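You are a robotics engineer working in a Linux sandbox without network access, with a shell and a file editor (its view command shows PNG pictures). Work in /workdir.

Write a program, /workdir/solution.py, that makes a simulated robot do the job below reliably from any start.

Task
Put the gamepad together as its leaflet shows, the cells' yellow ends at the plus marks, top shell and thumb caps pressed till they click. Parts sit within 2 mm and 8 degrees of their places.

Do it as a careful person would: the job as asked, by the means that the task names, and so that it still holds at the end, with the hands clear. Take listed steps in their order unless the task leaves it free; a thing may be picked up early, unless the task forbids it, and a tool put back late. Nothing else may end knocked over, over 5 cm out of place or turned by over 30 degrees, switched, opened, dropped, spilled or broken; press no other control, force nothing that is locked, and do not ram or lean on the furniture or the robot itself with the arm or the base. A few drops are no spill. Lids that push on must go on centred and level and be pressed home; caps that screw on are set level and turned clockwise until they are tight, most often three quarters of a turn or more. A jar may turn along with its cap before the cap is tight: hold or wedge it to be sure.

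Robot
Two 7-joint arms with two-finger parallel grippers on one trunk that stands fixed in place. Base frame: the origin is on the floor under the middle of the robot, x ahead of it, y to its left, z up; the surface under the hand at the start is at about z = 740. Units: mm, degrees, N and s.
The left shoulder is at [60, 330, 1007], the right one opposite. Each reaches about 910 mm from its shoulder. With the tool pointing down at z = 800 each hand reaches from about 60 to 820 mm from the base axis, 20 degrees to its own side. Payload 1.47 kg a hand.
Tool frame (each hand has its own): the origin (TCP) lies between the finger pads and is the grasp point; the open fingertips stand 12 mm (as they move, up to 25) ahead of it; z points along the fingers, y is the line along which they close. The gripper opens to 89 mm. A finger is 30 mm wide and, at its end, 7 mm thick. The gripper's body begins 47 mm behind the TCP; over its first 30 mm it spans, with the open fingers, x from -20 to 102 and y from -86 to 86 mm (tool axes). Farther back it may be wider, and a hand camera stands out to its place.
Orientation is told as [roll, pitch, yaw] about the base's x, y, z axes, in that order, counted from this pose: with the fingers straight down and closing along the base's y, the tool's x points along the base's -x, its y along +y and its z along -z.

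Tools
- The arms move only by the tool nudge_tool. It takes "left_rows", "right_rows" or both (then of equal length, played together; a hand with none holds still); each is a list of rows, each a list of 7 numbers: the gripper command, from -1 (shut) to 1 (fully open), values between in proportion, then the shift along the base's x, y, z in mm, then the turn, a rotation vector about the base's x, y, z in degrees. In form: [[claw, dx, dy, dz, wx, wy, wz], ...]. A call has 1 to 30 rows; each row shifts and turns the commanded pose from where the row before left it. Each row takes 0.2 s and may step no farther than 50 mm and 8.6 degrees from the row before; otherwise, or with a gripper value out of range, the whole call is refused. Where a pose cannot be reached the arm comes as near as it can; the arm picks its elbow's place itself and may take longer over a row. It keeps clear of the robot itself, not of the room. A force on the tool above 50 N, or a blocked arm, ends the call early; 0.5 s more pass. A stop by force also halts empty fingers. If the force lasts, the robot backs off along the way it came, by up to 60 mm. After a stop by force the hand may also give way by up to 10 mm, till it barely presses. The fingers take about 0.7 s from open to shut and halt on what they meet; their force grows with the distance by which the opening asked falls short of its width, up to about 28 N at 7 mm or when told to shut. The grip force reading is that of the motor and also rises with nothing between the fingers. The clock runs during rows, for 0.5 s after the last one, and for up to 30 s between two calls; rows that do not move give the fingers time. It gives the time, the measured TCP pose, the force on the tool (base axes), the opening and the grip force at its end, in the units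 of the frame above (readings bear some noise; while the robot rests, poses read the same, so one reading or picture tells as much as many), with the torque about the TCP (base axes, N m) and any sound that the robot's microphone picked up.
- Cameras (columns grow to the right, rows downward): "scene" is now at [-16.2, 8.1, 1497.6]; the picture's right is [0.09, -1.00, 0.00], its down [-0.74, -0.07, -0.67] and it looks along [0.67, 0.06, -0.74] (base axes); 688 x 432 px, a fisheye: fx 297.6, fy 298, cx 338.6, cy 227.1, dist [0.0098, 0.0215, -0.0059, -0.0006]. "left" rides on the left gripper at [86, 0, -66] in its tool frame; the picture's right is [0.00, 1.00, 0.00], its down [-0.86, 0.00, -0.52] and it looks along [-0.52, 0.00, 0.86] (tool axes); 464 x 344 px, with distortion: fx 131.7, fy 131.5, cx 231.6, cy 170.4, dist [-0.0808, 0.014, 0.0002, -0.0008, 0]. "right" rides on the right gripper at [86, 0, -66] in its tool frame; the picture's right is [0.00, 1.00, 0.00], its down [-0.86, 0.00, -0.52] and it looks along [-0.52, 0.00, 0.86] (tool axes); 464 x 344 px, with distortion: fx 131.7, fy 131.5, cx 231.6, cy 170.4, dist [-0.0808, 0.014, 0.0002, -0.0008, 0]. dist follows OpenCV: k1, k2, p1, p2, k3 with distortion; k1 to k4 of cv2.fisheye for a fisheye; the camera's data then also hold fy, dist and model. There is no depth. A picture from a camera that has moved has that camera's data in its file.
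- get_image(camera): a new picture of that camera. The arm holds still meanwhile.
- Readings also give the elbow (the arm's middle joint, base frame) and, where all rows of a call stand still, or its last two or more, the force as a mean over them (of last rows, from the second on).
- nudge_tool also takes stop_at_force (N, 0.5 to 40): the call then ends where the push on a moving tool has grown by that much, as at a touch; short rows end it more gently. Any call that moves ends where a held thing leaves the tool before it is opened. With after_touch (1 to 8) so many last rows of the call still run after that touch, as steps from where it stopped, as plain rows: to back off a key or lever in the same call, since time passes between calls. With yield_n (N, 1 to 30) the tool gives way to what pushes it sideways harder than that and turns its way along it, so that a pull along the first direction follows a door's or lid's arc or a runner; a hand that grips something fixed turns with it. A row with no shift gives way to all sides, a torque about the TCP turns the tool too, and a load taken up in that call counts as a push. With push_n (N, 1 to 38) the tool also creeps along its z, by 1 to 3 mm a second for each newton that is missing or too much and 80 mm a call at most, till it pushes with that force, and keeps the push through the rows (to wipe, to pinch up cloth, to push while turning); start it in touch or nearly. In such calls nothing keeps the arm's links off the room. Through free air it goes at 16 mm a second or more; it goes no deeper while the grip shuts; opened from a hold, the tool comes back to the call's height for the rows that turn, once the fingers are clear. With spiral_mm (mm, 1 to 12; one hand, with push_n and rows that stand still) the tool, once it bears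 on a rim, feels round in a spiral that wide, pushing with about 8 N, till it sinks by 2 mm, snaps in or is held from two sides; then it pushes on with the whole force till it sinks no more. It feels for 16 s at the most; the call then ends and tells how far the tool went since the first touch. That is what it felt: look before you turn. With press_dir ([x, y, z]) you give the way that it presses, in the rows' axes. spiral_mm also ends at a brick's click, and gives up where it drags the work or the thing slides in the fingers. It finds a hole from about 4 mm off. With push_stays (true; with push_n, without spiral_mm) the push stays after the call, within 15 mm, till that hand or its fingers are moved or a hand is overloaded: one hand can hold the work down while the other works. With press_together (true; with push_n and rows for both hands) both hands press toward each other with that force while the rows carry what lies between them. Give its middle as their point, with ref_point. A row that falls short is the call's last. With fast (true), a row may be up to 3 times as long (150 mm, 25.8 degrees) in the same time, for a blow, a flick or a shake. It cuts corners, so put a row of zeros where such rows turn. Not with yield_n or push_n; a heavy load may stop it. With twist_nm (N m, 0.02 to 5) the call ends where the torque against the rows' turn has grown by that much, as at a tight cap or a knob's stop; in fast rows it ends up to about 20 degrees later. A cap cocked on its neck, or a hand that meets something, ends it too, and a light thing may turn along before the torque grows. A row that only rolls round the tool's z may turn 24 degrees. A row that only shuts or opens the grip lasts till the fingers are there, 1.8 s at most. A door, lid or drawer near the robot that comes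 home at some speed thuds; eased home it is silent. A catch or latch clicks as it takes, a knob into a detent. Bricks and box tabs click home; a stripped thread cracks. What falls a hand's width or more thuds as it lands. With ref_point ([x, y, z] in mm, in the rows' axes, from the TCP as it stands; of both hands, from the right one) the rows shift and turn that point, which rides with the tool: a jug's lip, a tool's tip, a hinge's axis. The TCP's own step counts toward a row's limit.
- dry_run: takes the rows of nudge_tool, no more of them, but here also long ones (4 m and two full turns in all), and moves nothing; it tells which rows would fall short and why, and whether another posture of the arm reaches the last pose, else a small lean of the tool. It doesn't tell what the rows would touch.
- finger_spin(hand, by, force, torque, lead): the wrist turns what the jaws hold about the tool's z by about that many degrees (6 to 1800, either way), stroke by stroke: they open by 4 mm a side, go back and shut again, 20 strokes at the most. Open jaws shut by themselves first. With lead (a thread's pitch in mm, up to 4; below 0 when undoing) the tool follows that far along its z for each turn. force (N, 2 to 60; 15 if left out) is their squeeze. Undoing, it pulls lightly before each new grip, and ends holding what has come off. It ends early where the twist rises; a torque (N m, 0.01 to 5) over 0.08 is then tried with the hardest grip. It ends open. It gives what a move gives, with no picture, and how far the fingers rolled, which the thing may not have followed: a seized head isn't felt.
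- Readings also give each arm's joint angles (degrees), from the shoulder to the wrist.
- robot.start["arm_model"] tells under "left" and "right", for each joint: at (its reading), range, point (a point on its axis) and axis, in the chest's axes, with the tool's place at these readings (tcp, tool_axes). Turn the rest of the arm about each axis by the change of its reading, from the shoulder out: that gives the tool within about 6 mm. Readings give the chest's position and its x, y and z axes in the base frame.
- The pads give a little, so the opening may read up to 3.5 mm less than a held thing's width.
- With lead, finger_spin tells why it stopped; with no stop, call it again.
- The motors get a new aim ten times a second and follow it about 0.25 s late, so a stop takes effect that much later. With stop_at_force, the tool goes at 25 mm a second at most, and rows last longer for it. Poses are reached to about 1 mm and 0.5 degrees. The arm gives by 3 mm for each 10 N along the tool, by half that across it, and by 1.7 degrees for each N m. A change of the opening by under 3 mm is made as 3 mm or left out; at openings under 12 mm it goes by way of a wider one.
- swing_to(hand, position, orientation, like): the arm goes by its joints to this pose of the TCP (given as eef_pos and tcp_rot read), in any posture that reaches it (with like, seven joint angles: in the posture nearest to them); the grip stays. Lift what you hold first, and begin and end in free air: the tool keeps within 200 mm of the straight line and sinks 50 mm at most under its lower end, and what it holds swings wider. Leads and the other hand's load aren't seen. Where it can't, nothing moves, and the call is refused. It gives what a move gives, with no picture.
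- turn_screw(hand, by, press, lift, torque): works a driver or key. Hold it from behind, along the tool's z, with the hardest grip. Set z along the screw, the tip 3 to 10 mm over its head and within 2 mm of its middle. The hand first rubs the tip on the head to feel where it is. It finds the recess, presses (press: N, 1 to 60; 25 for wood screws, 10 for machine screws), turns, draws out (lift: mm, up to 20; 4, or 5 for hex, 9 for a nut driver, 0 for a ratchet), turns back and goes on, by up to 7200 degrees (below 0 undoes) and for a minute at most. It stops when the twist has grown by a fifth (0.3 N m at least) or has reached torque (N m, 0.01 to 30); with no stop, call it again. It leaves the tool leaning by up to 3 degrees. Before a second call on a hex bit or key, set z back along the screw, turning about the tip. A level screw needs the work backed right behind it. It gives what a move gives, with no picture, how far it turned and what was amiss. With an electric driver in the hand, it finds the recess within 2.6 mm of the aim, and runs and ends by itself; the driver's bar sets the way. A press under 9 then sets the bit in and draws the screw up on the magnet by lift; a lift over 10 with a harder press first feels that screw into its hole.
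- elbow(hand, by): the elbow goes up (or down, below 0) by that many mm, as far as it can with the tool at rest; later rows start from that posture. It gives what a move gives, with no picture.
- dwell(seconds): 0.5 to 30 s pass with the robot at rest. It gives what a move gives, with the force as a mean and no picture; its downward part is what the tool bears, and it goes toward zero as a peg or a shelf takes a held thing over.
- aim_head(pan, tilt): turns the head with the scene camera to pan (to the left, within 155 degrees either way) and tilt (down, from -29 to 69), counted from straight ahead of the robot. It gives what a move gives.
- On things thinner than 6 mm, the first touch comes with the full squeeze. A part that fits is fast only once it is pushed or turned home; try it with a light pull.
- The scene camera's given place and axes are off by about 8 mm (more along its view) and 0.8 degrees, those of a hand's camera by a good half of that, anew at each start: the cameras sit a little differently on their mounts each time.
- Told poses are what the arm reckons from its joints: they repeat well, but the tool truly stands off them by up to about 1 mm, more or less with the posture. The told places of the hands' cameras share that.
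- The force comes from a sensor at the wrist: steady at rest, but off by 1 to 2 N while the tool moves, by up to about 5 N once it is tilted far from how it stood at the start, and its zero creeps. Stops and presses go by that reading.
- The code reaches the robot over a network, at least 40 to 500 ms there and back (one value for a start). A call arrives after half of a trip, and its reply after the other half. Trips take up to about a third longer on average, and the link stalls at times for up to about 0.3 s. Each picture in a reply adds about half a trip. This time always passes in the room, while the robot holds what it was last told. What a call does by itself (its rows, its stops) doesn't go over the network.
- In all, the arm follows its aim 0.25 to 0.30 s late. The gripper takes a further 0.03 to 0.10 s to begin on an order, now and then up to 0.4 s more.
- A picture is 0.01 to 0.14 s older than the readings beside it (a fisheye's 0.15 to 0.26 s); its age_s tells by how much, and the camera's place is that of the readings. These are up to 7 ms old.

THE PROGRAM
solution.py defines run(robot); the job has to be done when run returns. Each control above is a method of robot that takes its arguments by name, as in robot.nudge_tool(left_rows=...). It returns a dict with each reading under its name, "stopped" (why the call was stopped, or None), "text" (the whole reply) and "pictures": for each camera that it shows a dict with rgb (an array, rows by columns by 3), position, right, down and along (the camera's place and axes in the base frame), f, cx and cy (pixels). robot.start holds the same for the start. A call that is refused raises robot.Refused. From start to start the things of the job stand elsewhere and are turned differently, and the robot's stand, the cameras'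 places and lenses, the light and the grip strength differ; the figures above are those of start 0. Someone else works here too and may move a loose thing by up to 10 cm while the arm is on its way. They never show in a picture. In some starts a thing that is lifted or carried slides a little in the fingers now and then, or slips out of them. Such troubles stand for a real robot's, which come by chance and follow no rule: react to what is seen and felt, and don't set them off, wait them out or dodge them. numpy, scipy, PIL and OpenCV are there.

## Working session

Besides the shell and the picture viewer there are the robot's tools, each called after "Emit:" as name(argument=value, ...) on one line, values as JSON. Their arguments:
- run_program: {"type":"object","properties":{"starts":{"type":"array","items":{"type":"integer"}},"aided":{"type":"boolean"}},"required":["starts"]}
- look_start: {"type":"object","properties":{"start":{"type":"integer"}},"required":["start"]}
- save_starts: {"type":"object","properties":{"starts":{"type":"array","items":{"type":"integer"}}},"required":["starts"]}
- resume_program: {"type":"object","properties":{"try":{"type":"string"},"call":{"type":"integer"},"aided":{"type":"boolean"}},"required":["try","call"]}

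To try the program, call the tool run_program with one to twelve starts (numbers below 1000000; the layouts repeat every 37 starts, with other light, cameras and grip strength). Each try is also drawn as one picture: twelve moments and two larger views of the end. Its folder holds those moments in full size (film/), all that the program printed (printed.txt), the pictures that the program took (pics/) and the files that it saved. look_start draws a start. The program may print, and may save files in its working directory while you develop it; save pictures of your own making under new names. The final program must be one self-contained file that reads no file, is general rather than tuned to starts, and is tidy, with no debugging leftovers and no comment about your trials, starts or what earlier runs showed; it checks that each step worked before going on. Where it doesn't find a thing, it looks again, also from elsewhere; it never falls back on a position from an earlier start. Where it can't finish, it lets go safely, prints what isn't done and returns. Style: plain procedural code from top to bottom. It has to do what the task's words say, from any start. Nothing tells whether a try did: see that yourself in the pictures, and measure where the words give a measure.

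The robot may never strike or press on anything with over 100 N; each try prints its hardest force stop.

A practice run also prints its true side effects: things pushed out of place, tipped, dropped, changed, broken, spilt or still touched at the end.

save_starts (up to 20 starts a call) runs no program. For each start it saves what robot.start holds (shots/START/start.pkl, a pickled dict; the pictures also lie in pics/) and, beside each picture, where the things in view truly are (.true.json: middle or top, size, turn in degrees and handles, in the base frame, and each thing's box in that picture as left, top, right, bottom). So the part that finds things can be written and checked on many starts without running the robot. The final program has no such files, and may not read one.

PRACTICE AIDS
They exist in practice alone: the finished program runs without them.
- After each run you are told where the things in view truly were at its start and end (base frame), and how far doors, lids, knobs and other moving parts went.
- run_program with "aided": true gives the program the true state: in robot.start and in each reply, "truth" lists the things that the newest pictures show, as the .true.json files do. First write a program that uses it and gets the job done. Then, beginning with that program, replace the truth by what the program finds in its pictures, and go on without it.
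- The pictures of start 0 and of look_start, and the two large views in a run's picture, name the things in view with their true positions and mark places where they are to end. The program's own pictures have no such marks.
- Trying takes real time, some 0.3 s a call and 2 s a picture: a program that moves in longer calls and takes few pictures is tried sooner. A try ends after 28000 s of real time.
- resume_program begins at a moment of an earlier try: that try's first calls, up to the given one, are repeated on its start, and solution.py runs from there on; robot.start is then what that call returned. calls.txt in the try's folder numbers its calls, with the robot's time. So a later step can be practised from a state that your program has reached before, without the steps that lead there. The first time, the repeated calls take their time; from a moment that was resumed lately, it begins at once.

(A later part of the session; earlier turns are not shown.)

View /workdir/dev/a.png

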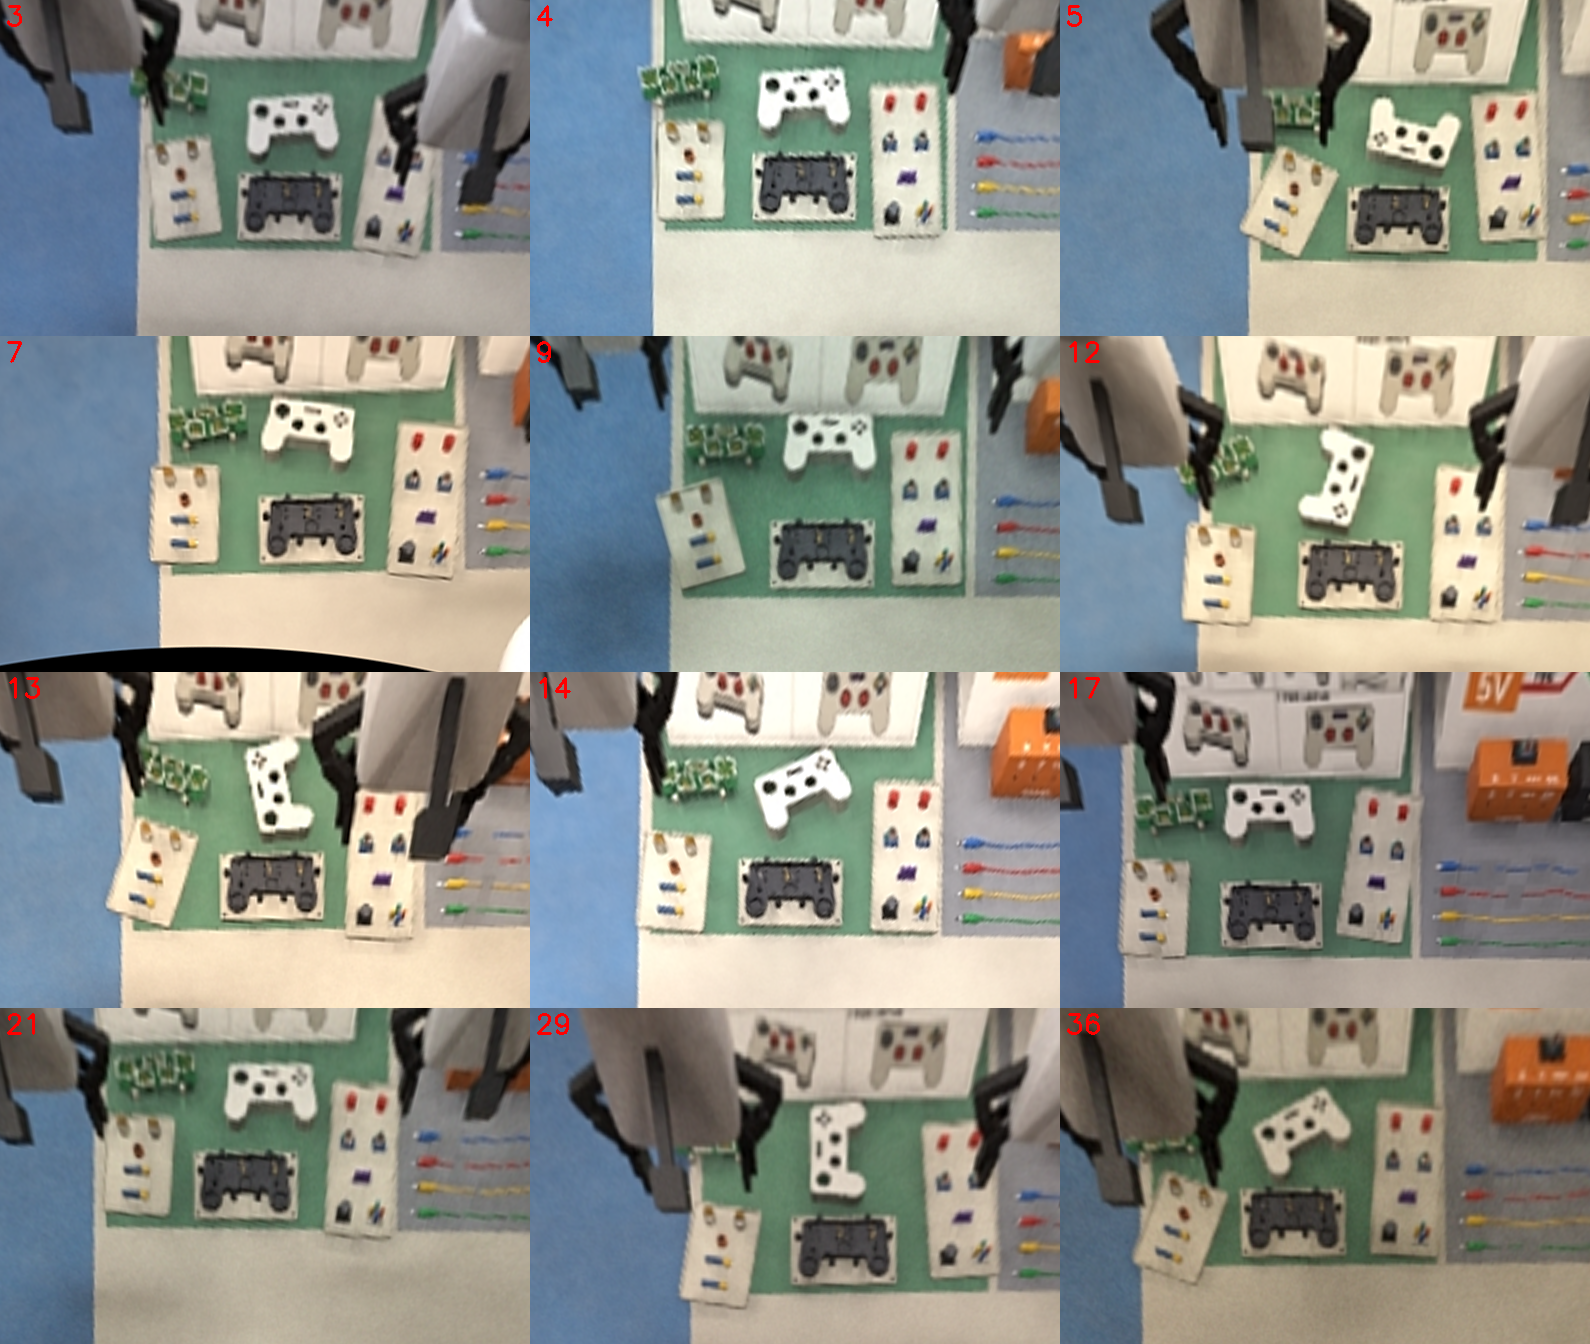

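```bash
cd /workdir; cat > dev/base.py <<'E'
import numpy as np, cv2, pickle, os, time
from scipy.spatial.transform import Rotation as Rot
R0=np.diag([-1.,1,-1])
S={}
def rpy(r): return Rot.from_euler('xyz',r,degrees=True)
def pose(h):
    r=S['last']; return np.array(r[h+'_eef_pos'],float), rpy(r[h+'_tcp_rot'])
def call(name,**k):
    r=getattr(S['robot'],name)(**k)
    if 'left_eef_pos' in r: S['last']=r
    return r
def move(h,p,rot=None,g=None,step=40,astep=8,**k):
    if g is not None: S[h]=g
    p0,r0=pose(h)
    r1=r0 if rot is None else rpy(rot)
    d=np.array(p,float)-p0; w=(r1*r0.inv()).as_rotvec(degrees=True)
    n=int(max(1,np.ceil(np.linalg.norm(d)/step),np.ceil(np.linalg.norm(w)/astep)))
    rows=[[S[h],*(d/n),*(w/n)]]*n
    for i in range(0,n,30):
        r=call('nudge_tool',**{h+'_rows':[list(map(float,x)) for x in rows[i:i+30]]},**k)
        if r['stopped']: print('stopped',r['stopped']); break
    return r
def init(robot):
    S['robot']=robot;S['last']=robot.start;S['left']=S['right']=1.
def T(name,i=0):
    return [t for t in S['truth'] if t['name']==name][i]
def shot(h,tag):
    r=call('get_image',camera=h)
    p=r['pictures'][h]
    pickle.dump(dict(pic=p,pos=S['last'].get(h+'_eef_pos'),rot=S['last'].get(h+'_tcp_rot'),truth=r.get('truth'),w=S['last'].get(h+'_grip_width')),open(f'x_{tag}.pkl','wb'))
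    return p
E
cat dev/base.py > solution.py; cat >> solution.py <<'E'
def run(robot):
    init(robot)
    print(os.getcwd(), robot.start.keys())
    print(robot.start['truth'])
    S['truth']=robot.start['truth']
    r=move('right',[400,-400,1050])
    print(r.keys(), r['text'], list(r['pictures']))
    r=call('get_image',camera='scene'); print(r.keys(), r['text'])
    for i,(y,z) in enumerate([(0,950),(130,1000),(30,1000),(-70,1000),(-150,1000),(-150,930),(-70,930),(30,930),(130,930)]):
        r=move('left',[680 if i==0 else 770,y,z],[0,-40,0])
        print(r['left_eef_pos'],r['left_tcp_rot'],r['left_joint angles'])
        shot('left',f'leaf{i}')
    move('left',[600,100,930],[0,0,0])
E
```

```text
(no output)
```

Emit:
run_program(starts=[0], aided=true)

```text
start 0: the program ran to its end; ended at 23 s after 21 calls; force stops 0; side effects: none; picture: runs/004_start0/film.png
truly, at the start (base frame, mm): rumble motor middle [622.0, 146.0, 754.0], turned -88.0 degrees; battery cell middle [555.0, 117.0, 749.0], turned -88.0 degrees; rumble motor middle [624.0, 94.0, 754.0], turned -88.0 degrees; battery cell middle [515.0, 115.0, 749.0], turned -88.0 degrees; speaker middle [589.0, 118.0, 749.0], turned -88.0 degrees; gamepad board middle [720.0, 118.0, 755.0], turned -95.0 degrees; plug-in stick module middle [627.0, -235.0, 756.0], turned -93.0 degrees; plug-in stick module middle [625.0, -289.0, 756.0], turned -93.0 degrees; direction pad middle [506.0, -229.0, 754.0], turned -93.0 degrees; button pad middle [503.0, -283.0, 755.0], turned -93.0 degrees; menu key strip middle [564.0, -259.0, 754.0], turned -93.0 degrees; top shell middle [689.0, -76.0, 751.0], turned -110.0 degrees; red thumb cap middle [691.0, -240.0, 751.0], turned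 -93.0 degrees; red thumb cap middle [689.0, -291.0, 751.0], turned -93.0 degrees; inner parts tray middle [567.0, 118.0, 744.0], turned -88.0 degrees; lower shell middle [530.0, -70.0, 758.0], turned -90.0 degrees
truly, at the end (base frame, mm): rumble motor middle [622.0, 146.0, 754.0], turned -88.0 degrees; battery cell middle [555.0, 117.0, 749.0], turned -88.0 degrees; rumble motor middle [624.0, 94.0, 754.0], turned -88.0 degrees; battery cell middle [515.0, 115.0, 749.0], turned -88.0 degrees; speaker middle [589.0, 118.0, 749.0], turned -88.0 degrees; gamepad board middle [720.0, 118.0, 755.0], turned -95.0 degrees; plug-in stick module middle [627.0, -235.0, 756.0], turned -93.0 degrees; plug-in stick module middle [625.0, -289.0, 756.0], turned -93.0 degrees; direction pad middle [506.0, -229.0, 754.0], turned -93.0 degrees; button pad middle [503.0, -283.0, 755.0], turned -93.0 degrees; menu key strip middle [564.0, -259.0, 754.0], turned -93.0 degrees; top shell middle [689.0, -76.0, 751.0], turned -110.0 degrees; red thumb cap middle [689.0, -291.0, 751.0], turned -93.0 degrees; inner parts tray middle [567.0, 118.0, 744.0], turned -88.0 degrees; board rest middle [719.0, 118.0, 746.0], turned -95.0 degrees; lower shell middle [530.0, -70.0, 758.0], turned -90.0 degrees
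e': [689.0, -291.0, 751.0], 'size': [18.0, 18.0, 15.0], 'yaw': -93.0, 'tilt': 0, 'foot_top_z': [744.0, 759.0]}, {'name': 'inner parts tray', 'centre': [567.0, 118.0, 744.0], 'size': [116.0, 164.0, 9.0], 'yaw': -88.0, 'tilt': 0, 'foot_top_z': [740.0, 749.0]}, {'name': 'lower shell', 'centre': [530.0, -70.0, 758.0], 'size': [153.0, 89.0, 20.0], 'yaw': -90.0, 'tilt': 0, 'foot_top_z': [748.0, 768.0]}]
dict_keys(['stopped', 'text', 'time_s', 'left_eef_pos', 'left_tcp_rot', 'left_wrist_force', 'left_wrist_torque', 'left_grip_width', 'left_grasp_force', 'left_joint angles', 'left_elbow', 'right_eef_pos', 'right_tcp_rot', 'right_wrist_force', 'right_wrist_torque', 'right_grip_width', 'right_grasp_force', 'right_joint angles', 'right_elbow', "right joints allow a turn about the tool's z of", 'chest position', 'chest axes', 'head pan, tilt', 'truth', 'pictures']) time_s: 1.5
left_eef_pos: [449.8, 107.2, 982.5]
left_tcp_rot: [0.0, 0.0, 0.0]
left_wrist_force: [0.1, -0.2, -0.1]
left_wrist_torque: [0.04, 0.01, 0.01]
left_grip_width: 88.8
left_grasp_force: 0.0
left_joint angles: [26.9, -4.4, 2.8, 119.4, 0.2, 65.0, -150.4]
left_elbow: [85.0, 313.8, 1303.1]
right_eef_pos: [399.5, -400.2, 1050.1]
right_tcp_rot: [0.2, 0.0, 0.0]
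right_wrist_force: [0.0, -0.3, 0.3]
right_wrist_torque: [0.04, 0.0, 0.0]
right_grip_width: 88.8
right_grasp_force: 0.0
right_joint angles: [66.0, -53.5, -50.3, 124.8, -38.2, 94.6, -153.3]
right_elbow: [9.0, -543.1, 1207.9]
right joints allow a turn about the tool's z of: [360.0, -60.0]
chest position: [0.0, 0.2, 1006.9]
chest axes: [[1.0, -0.0001, 0.0], [0.0001, 1.0, 0.0], [0.0, 0.0, 1.0]]
head pan, tilt: [5.4, 47.6] []
dict_keys(['stopped', 'text', 'taken', 'truth', 'pictures']) taken
[679.8, -0.7, 950.7] [0.2, -39.6, -0.1] [34.5, 27.3, -4.3, 96.2, -40.7, 27.5, -116.9]
[770.0, 128.8, 999.9] [-0.3, -40.3, 0.1] [14.7, 29.0, 2.9, 88.4, -27.9, 26.1, -142.0]
[770.5, 31.3, 1000.2] [0.2, -40.0, 0.2] [26.0, 37.4, -0.4, 74.1, -29.1, 35.1, -135.0]
[769.8, -69.2, 999.3] [0.0, -40.1, -0.2] [33.7, 52.7, 0.3, 48.1, -29.0, 48.0, -132.8]
[769.1, -99.6, 998.5] [0.0, -40.1, -0.3] [36.5, 67.3, 0.0, 22.2, -26.3, 59.2, -136.5]
[766.7, -105.4, 990.8] [-0.1, -40.1, -0.2] [38.1, 71.1, -7.3, 16.8, -18.6, 60.4, -137.9]
[769.7, -71.3, 929.9] [-0.2, -40.1, -0.2] [34.4, 54.6, -2.1, 55.6, -31.0, 39.0, -127.6]
[770.0, 29.3, 930.0] [-0.1, -39.9, 0.3] [26.7, 41.5, -2.3, 78.4, -33.4, 27.3, -128.7]
[770.0, 131.2, 929.4] [0.1, -40.1, -0.1] [16.4, 33.9, -0.6, 91.9, -33.7, 18.1, -135.3]
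```

```bash
cd /workdir; ls runs/004_start0 runs/004_start0/*/ | head -70; cat runs/004_start0/calls.txt | head; head -c 600 runs/004_start0/printed.txt; cat > dev/show.py <<'E'
import cv2,pickle,numpy as np,sys
sc=float(sys.argv[1]);nc=int(sys.argv[2])
T=[]
for f in sys.argv[3:]:
    im=pickle.load(open(f,'rb'))['pic']['rgb'][...,::-1].copy() if f.endswith('pkl') else cv2.imread(f)
    im=cv2.resize(im,None,fx=sc,fy=sc,interpolation=cv2.INTER_CUBIC)
    cv2.putText(im,f.split('/')[-1],(5,20),0,0.6,(0,0,255),2)
    T.append(im)
while len(T)%nc: T.append(T[0]*0)
cv2.imwrite('dev/a.png',np.vstack([np.hstack(T[i:i+nc]) for i in range(0,len(T),nc)]))
E
python3 dev/show.py 1 3 $(find runs/004_start0 -name 'x_leaf*.pkl' | sort)
```

```text
runs/004_start0:
calls.txt
film
film.png
pics
printed.txt
solution.py
x_leaf0.pkl
x_leaf1.pkl
x_leaf2.pkl
x_leaf3.pkl
x_leaf4.pkl
x_leaf5.pkl
x_leaf6.pkl
x_leaf7.pkl
x_leaf8.pkl

runs/004_start0/film/:
00_0s.png
01_0s.png
02_2s.png
03_2s.png
04_7s.png
05_7s.png
06_12s.png
07_12s.png
08_19s.png
09_19s.png
10_23s.png
11_23s.png

runs/004_start0/pics/:
000_left.json
000_left.png
000_right.json
000_right.png
000_scene.json
000_scene.png
002_scene.json
002_scene.png
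004_left.json
004_left.png
007_left.json
007_left.png
009_left.json
009_left.png
011_left.json
011_left.png
014_left.json
014_left.png
016_left.json
016_left.png
018_left.json
018_left.png
021_left.json
021_left.png
023_left.json
023_left.png
1 1.5 s nudge_tool
2 1.6 s get_image
3 3.9 s nudge_tool
4 4.1 s get_image
5 6.7 s nudge_tool
6 6.9 s get_image
7 8.3 s nudge_tool
8 8.5 s get_image
9 10.8 s nudge_tool
10 10.9 s get_image
/workdir/runs/004_start0 dict_keys(['stopped', 'text', 'time_s', 'left_eef_pos', 'left_tcp_rot', 'left_wrist_force', 'left_wrist_torque', 'left_grip_width', 'left_grasp_force', 'left_joint angles', 'left_elbow', 'right_eef_pos', 'right_tcp_rot', 'right_wrist_force', 'right_wrist_torque', 'right_grip_width', 'right_grasp_force', 'right_joint angles', 'right_elbow', 'chest position', 'chest axes', 'head pan, tilt', 'truth', 'pictures', 'arm_model'])
[{'name': 'rumble motor', 'centre': [622.0, 146.0, 754.0], 'size': [20.0, 20.0, 20.0], 'yaw': -88.0, 'tilt': 0, 'foot_top_z': [744.0, 764.0]}, {'nam
```

View /workdir/dev/a.png

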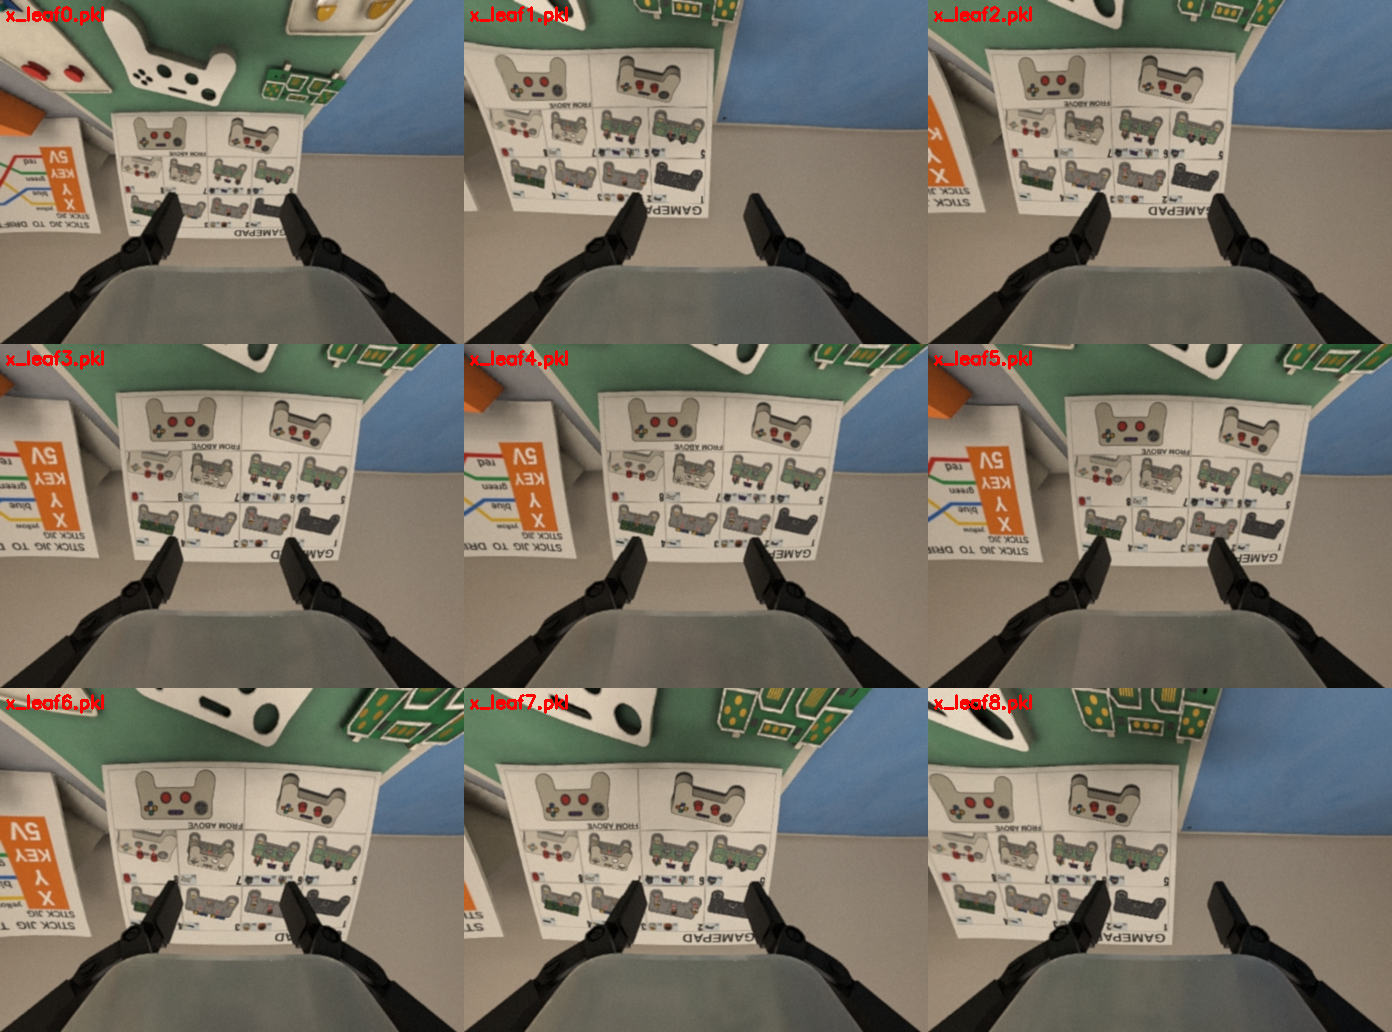

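```bash
cd /workdir; cat > dev/cam.py <<'E'
import numpy as np,cv2,pickle
def load(f): return pickle.load(open(f,'rb'))
def proj(p,P):
    d=np.asarray(P,float)-p['position']
    x,y,z=d@p['right'],d@p['down'],d@p['along']
    k=p['dist']
    if p['model']=='fisheye':
        r=np.hypot(x,y);th=np.arctan2(r,z)
        td=th*(1+k[0]*th**2+k[1]*th**4+k[2]*th**6+k[3]*th**8)
        return np.stack([p['cx']+p['f']*td*x/r,p['cy']+p['fy']*td*y/r],-1)
    z=np.maximum(z,1e-3);x=x/z;y=y/z;r2=x*x+y*y
    s=1+k[0]*r2+k[1]*r2**2+k[4]*r2**3
    xd=x*s+2*k[2]*x*y+k[3]*(r2+2*x*x);yd=y*s+k[2]*(r2+2*y*y)+2*k[3]*x*y
    return np.stack([p['cx']+p['f']*xd,p['cy']+p['fy']*yd],-1)
def ray(p,uv):
    K=np.array([[p['f'],0,p['cx']],[0,p['fy'],p['cy']],[0,0,1]])
    uv=np.array(uv,float).reshape(-1,1,2)
    if p['model']=='fisheye': n=cv2.fisheye.undistortPoints(uv,K,np.array(p['dist']))
    else: n=cv2.undistortPointsIter(uv,K,np.array(p['dist'],float),None,None,(3,100,1e-9))
    n=n.reshape(-1,2)
    d=n[:,:1]*p['right']+n[:,1:]*p['down']+p['along']
    return d/np.linalg.norm(d,axis=1,keepdims=True)
def tri(obs):
    A=np.zeros((3,3));b=np.zeros(3)
    for p,uv in obs:
        d=ray(p,uv)[0];M=np.eye(3)-np.outer(d,d);A+=M;b+=M@p['position']
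    return np.linalg.solve(A,b)
def warp(p,o,ex,ey,w,h,res):
    a,b=np.meshgrid((np.arange(int(w/res))+.5)*res-w/2,(np.arange(int(h/res))+.5)*res-h/2)
    uv=proj(p,np.array(o,float)+a[...,None]*np.array(ex,float)+b[...,None]*np.array(ey,float)).astype('f4')
    return cv2.remap(p['rgb'][...,::-1].copy(),uv[...,0],uv[...,1],cv2.INTER_CUBIC)
E
cd dev; python3 -c "
from cam import *
a=load('../runs/004_start0/x_leaf6.pkl')['pic'];b=load('../runs/004_start0/x_leaf2.pkl')['pic'];c=load('../runs/004_start0/x_leaf0.pkl')['pic']
print(tri([(a,(103,78)),(b,(987-928,49)),(c,(111,113))]))
print(tri([(a,(382,83)),(b,(1241-928,51)),(c,(304,113))]))
print(tri([(a,(347,262)),(b,(1231-928,220)),]))
print(tri([(b,(1020-928,214)),(c,(128,233))]))
"
```

```text
[ 782.65517276 -263.22649054  737.66846403]
[791.197027   164.30129626 736.2358161 ]
[ 948.46092961  170.42904231 1015.69954639]
[ 959.70147547 -294.65321936  999.90654458]
```

```bash
cd /workdir; cat dev/base.py > solution.py; cat >> solution.py <<'E'
def camat(h,c,rot):
    R=rpy(rot).as_matrix()@R0
    return move(h,np.array(c)-R@np.array([86,0,-66.]),rot)
def run(robot):
    init(robot)
    S['truth']=robot.start['truth']
    n=np.array([-.85,0,.52]);u=np.array([.52,0,.85])
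    move('right',[400,-400,1050])
    k=0
    for h,ys in (('left',[110,5]),('right',[-100,-205])):
        move(h,[650,ys[0],1000],[0,-60,0])
        for y in ys:
            for s in (215,130) if y==ys[0] else (130,215):
                c=np.array([787,y,740])+u*s+n*100
                r=camat(h,c,[0,-60,0])
                print(r[h+'_eef_pos'],r[h+'_tcp_rot'])
                shot(h,f'leaf{k}');k+=1
        move(h,[650,ys[-1],1000])
        move(h,[450,300 if h=='left' else -300,1000],[0,0,0])
    # close-ups from above
    def tour(h,pts,tag):
        for i,(x,y,z,p,yw) in enumerate(pts):
            r=camat(h,[x,y,z],[0,p,yw])
            print(tag,i,r[h+'_eef_pos'],r[h+'_tcp_rot'])
            shot(h,f'{tag}{i}')
    tour('left',[(480,-70,900,0,0),(500,-25,862,0,0),(500,-70,862,0,0),(500,-115,862,0,0),(540,-115,862,0,0),(540,-70,862,0,0),(540,-25,862,0,0),
         (440,-25,862,0,0),(440,-70,862,0,0),(440,-115,862,0,0),(630,-76,880,0,0),(660,-76,860,0,0),(600,-76,860,0,0)],'ls')
    tour('left',[(500,118,880,0,0),(480,118,860,0,0),(530,118,860,0,0),(580,118,860,0,0),(630,118,860,0,0),(680,118,860,0,0),(680,85,860,0,0),(680,150,860,0,0)],'tl')
    move('left',[450,300,1000],[0,0,0])
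    tour('right',[(440,-260,880,0,0),(440,-260,860,0,0),(490,-260,860,0,0),(540,-260,860,0,0),(590,-260,860,0,0),(640,-260,860,0,0),(680,-260,860,0,0)],'tr')
    move('right',[450,-300,1000],[0,0,0])
E
```

```text
(no output)
```

Emit:
run_program(starts=[0], aided=true)

```text
start 0: the program ran to its end; ended at 90 s after 81 calls; force stops 0; side effects: none; picture: runs/005_start0/film.png
truly, at the start (base frame, mm): rumble motor middle [622.0, 146.0, 754.0], turned -88.0 degrees; battery cell middle [555.0, 117.0, 749.0], turned -88.0 degrees; rumble motor middle [624.0, 94.0, 754.0], turned -88.0 degrees; battery cell middle [515.0, 115.0, 749.0], turned -88.0 degrees; speaker middle [589.0, 118.0, 749.0], turned -88.0 degrees; gamepad board middle [720.0, 118.0, 755.0], turned -95.0 degrees; plug-in stick module middle [627.0, -235.0, 756.0], turned -93.0 degrees; plug-in stick module middle [625.0, -289.0, 756.0], turned -93.0 degrees; direction pad middle [506.0, -229.0, 754.0], turned -93.0 degrees; button pad middle [503.0, -283.0, 755.0], turned -93.0 degrees; menu key strip middle [564.0, -259.0, 754.0], turned -93.0 degrees; top shell middle [689.0, -76.0, 751.0], turned -110.0 degrees; red thumb cap middle [691.0, -240.0, 751.0], turned -93.0 degrees; red thumb cap middle [689.0, -291.0, 751.0], turned -93.0 degrees; inner parts tray middle [567.0, 118.0, 744.0], turned -88.0 degrees; lower shell middle [530.0, -70.0, 758.0], turned -90.0 degrees
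truly, at the end (base frame, mm): rumble motor middle [622.0, 146.0, 754.0], turned -88.0 degrees; battery cell middle [555.0, 117.0, 749.0], turned -88.0 degrees; rumble motor middle [624.0, 94.0, 754.0], turned -88.0 degrees; battery cell middle [515.0, 115.0, 749.0], turned -88.0 degrees; speaker middle [589.0, 118.0, 749.0], turned -88.0 degrees; gamepad board middle [720.0, 118.0, 755.0], turned -95.0 degrees; plug-in stick module middle [627.0, -235.0, 756.0], turned -93.0 degrees; plug-in stick module middle [625.0, -289.0, 756.0], turned -93.0 degrees; direction pad middle [506.0, -229.0, 754.0], turned -93.0 degrees; button pad middle [503.0, -283.0, 755.0], turned -93.0 degrees; menu key strip middle [564.0, -259.0, 754.0], turned -93.0 degrees; top shell middle [698.0, -120.0, 751.0], turned -110.0 degrees; red thumb cap middle [691.0, -240.0, 751.0], turned -93.0 degrees; red thumb cap middle [689.0, -291.0, 751.0], turned -93.0 degrees; green plug middle [491.0, -375.0, 746.0], turned -180.0 degrees; yellow plug middle [534.0, -375.0, 746.0], turned -180.0 degrees
[913.0, 110.1, 1015.8] [-0.3, -60.0, 0.1]
[869.7, 110.1, 945.0] [-0.3, -60.3, 0.1]
[870.1, 4.7, 943.1] [0.6, -59.8, -0.4]
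[886.7, 5.0, 971.3] [0.6, -59.9, -0.4]
[914.3, -99.9, 1016.6] [0.0, -60.3, -0.1]
[870.0, -100.2, 945.5] [-0.1, -60.1, 0.0]
[870.3, -203.7, 943.3] [0.0, -59.9, 0.1]
[913.6, -205.4, 1015.6] [0.0, -59.7, 0.0]
ls 0 [567.3, -69.8, 834.4] [0.3, 0.0, 0.2]
ls 1 [585.1, -25.9, 794.7] [-0.1, -0.1, 0.1]
ls 2 [585.9, -69.5, 796.2] [0.0, -0.1, 0.1]
ls 3 [586.5, -115.1, 796.5] [0.0, 0.0, -0.2]
ls 4 [625.7, -115.6, 795.5] [0.0, 0.2, -0.3]
ls 5 [626.2, -70.1, 796.5] [0.0, 0.1, 0.2]
ls 6 [625.2, -24.7, 795.8] [-0.1, 0.1, 0.2]
ls 7 [526.4, -24.0, 795.9] [0.1, -0.5, -0.1]
ls 8 [526.8, -70.3, 796.3] [0.1, 0.2, -0.1]
ls 9 [525.6, -115.2, 795.6] [0.1, 0.2, -0.1]
ls 10 [649.4, -89.0, 807.8] [-0.1, 0.0, 0.1]
ls 11 [649.6, -89.1, 808.1] [-0.2, 0.0, 0.1]
ls 12 [651.5, -87.4, 807.1] [-0.3, -0.1, 0.1]
tl 0 [586.0, 117.9, 813.2] [0.2, -0.2, 0.1]
tl 1 [566.0, 117.9, 794.1] [0.2, 0.3, 0.1]
tl 2 [616.6, 117.5, 794.5] [-0.3, -0.1, 0.0]
tl 3 [665.8, 118.3, 794.1] [0.2, -0.1, 0.0]
tl 4 [715.7, 117.6, 793.9] [-0.3, 0.3, -0.1]
tl 5 [753.2, 118.1, 794.2] [0.1, -0.2, 0.0]
tl 6 [751.9, 116.1, 793.6] [0.1, -0.2, 0.0]
tl 7 [756.4, 129.3, 793.8] [0.1, -0.3, 0.0]
tr 0 [525.9, -259.8, 814.1] [-0.3, -0.2, -0.2]
tr 1 [526.0, -260.6, 794.2] [0.2, -0.1, -0.2]
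tr 2 [575.9, -259.8, 793.6] [0.1, 0.6, 0.3]
tr 3 [625.9, -259.2, 794.4] [-0.1, -0.4, -0.3]
tr 4 [631.3, -259.5, 794.4] [-0.1, -0.4, -0.2]
tr 5 [631.0, -260.6, 794.6] [-0.2, -0.4, -0.1]
tr 6 [632.0, -260.3, 794.5] [-0.1, -0.5, -0.1]
```

```bash
cd /workdir/dev; python3 -c "
from cam import *
T=[]
for i in range(8):
    im=load(f'../runs/005_start0/x_leaf{i}.pkl')['pic']['rgb'][::-1,::-1,::-1][110:,60:-60]
    T.append(cv2.resize(im,None,fx=2.4,fy=2.4,interpolation=cv2.INTER_CUBIC))
cv2.imwrite('a.png',np.vstack([np.hstack([T[0],T[3]]),np.hstack([T[1],T[2]])]))
cv2.imwrite('b.png',np.vstack([np.hstack([T[4],T[7]]),np.hstack([T[5],T[6]])]))
"
```

```text
(no output)
```

View /workdir/dev/a.png

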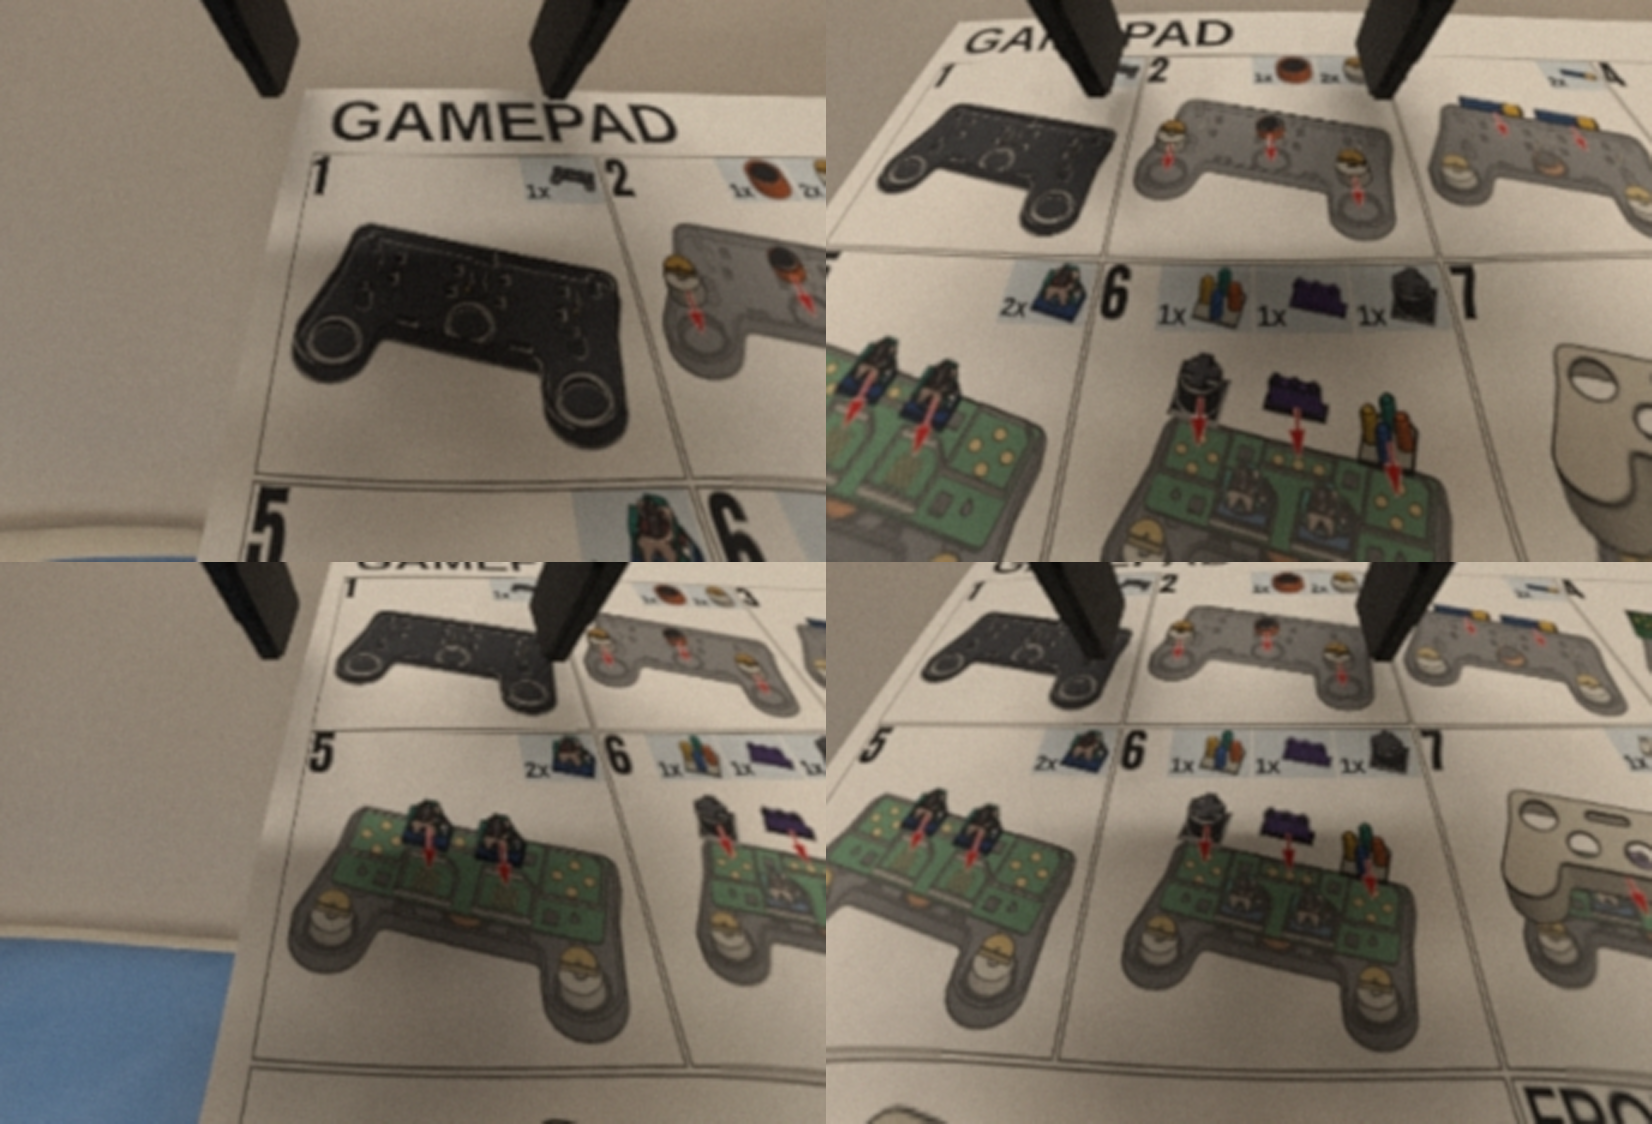

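View /workdir/dev/b.png

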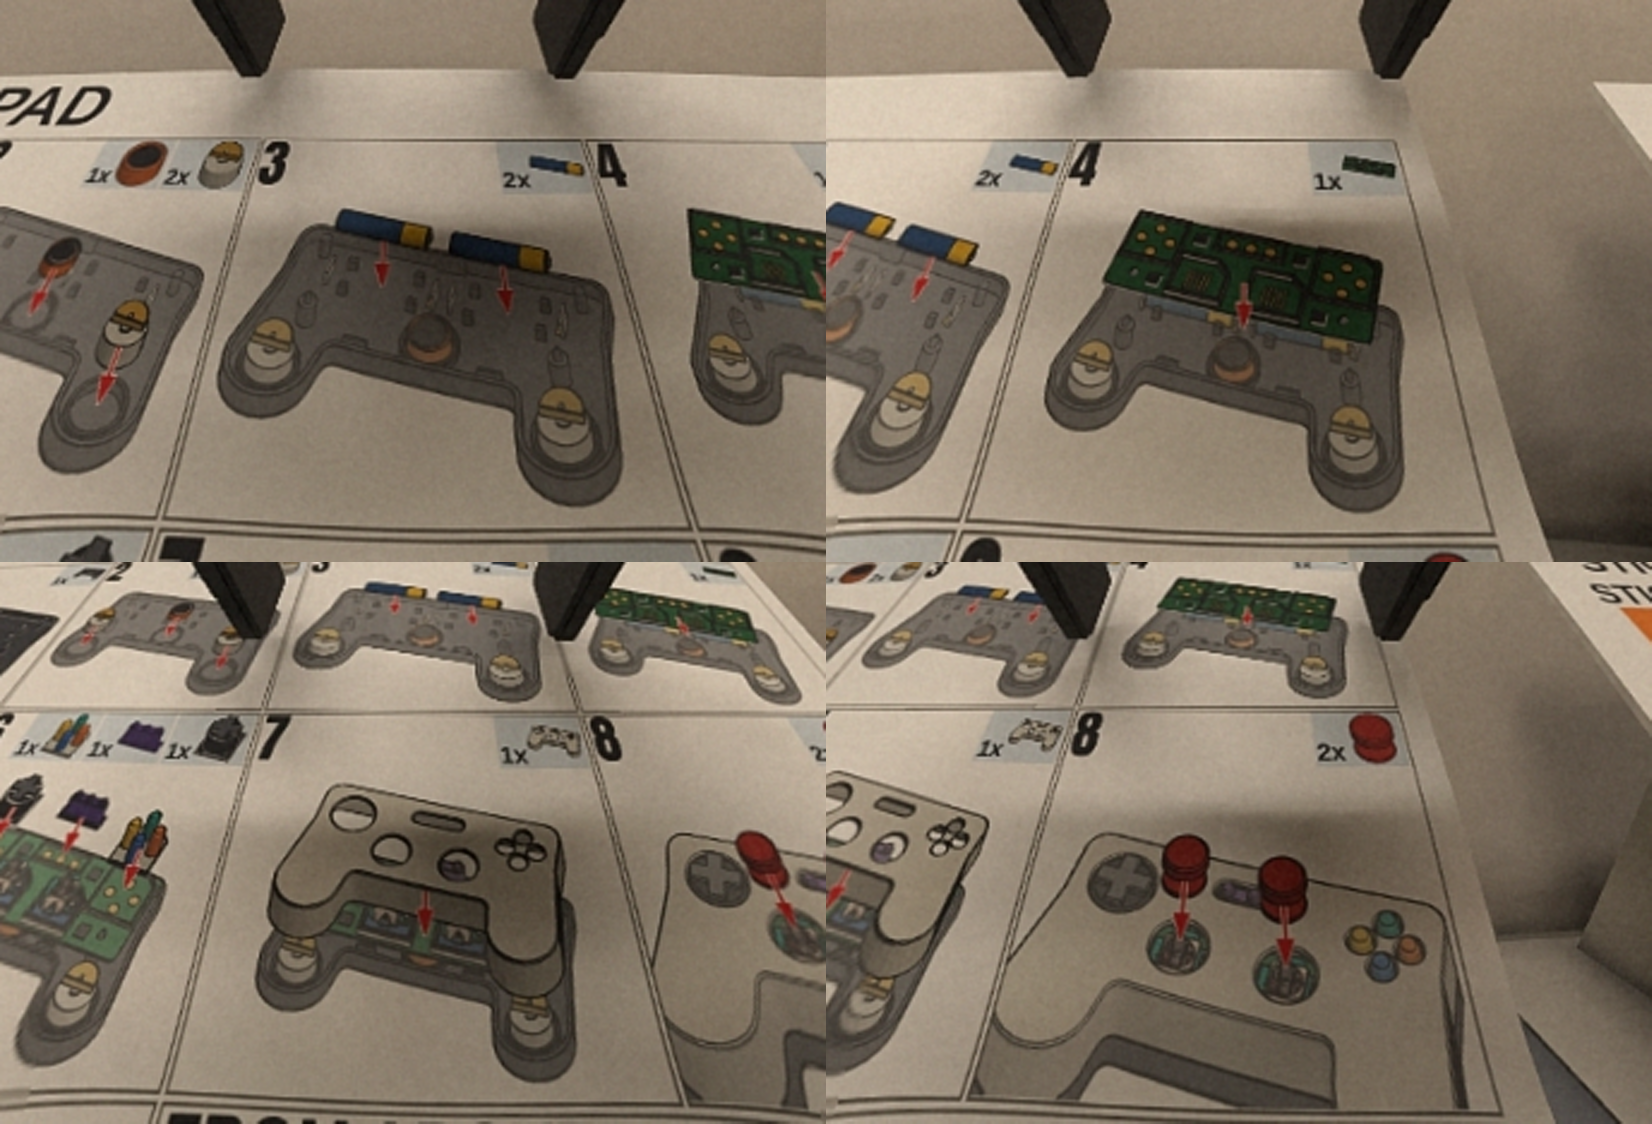

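```bash
cd /workdir/dev; python3 -c "
from cam import *
def g(n,sc=2.2,y0=90):
    im=load(f'../runs/005_start0/x_{n}.pkl')['pic']['rgb'][::-1,::-1,::-1][y0:,50:-50]
    im=(255*(im/255.)**0.65).astype('u1')
    return cv2.resize(im,None,fx=sc,fy=sc,interpolation=cv2.INTER_CUBIC)
cv2.imwrite('a.png',np.vstack([np.hstack([g('ls1'),g('ls3')]),np.hstack([g('ls7'),g('ls5')])]))
cv2.imwrite('b.png',np.vstack([np.hstack([g('tl2'),g('tl5')]),np.hstack([g('tr1'),g('tr4')])]))
"
```

```text
(no output)
```

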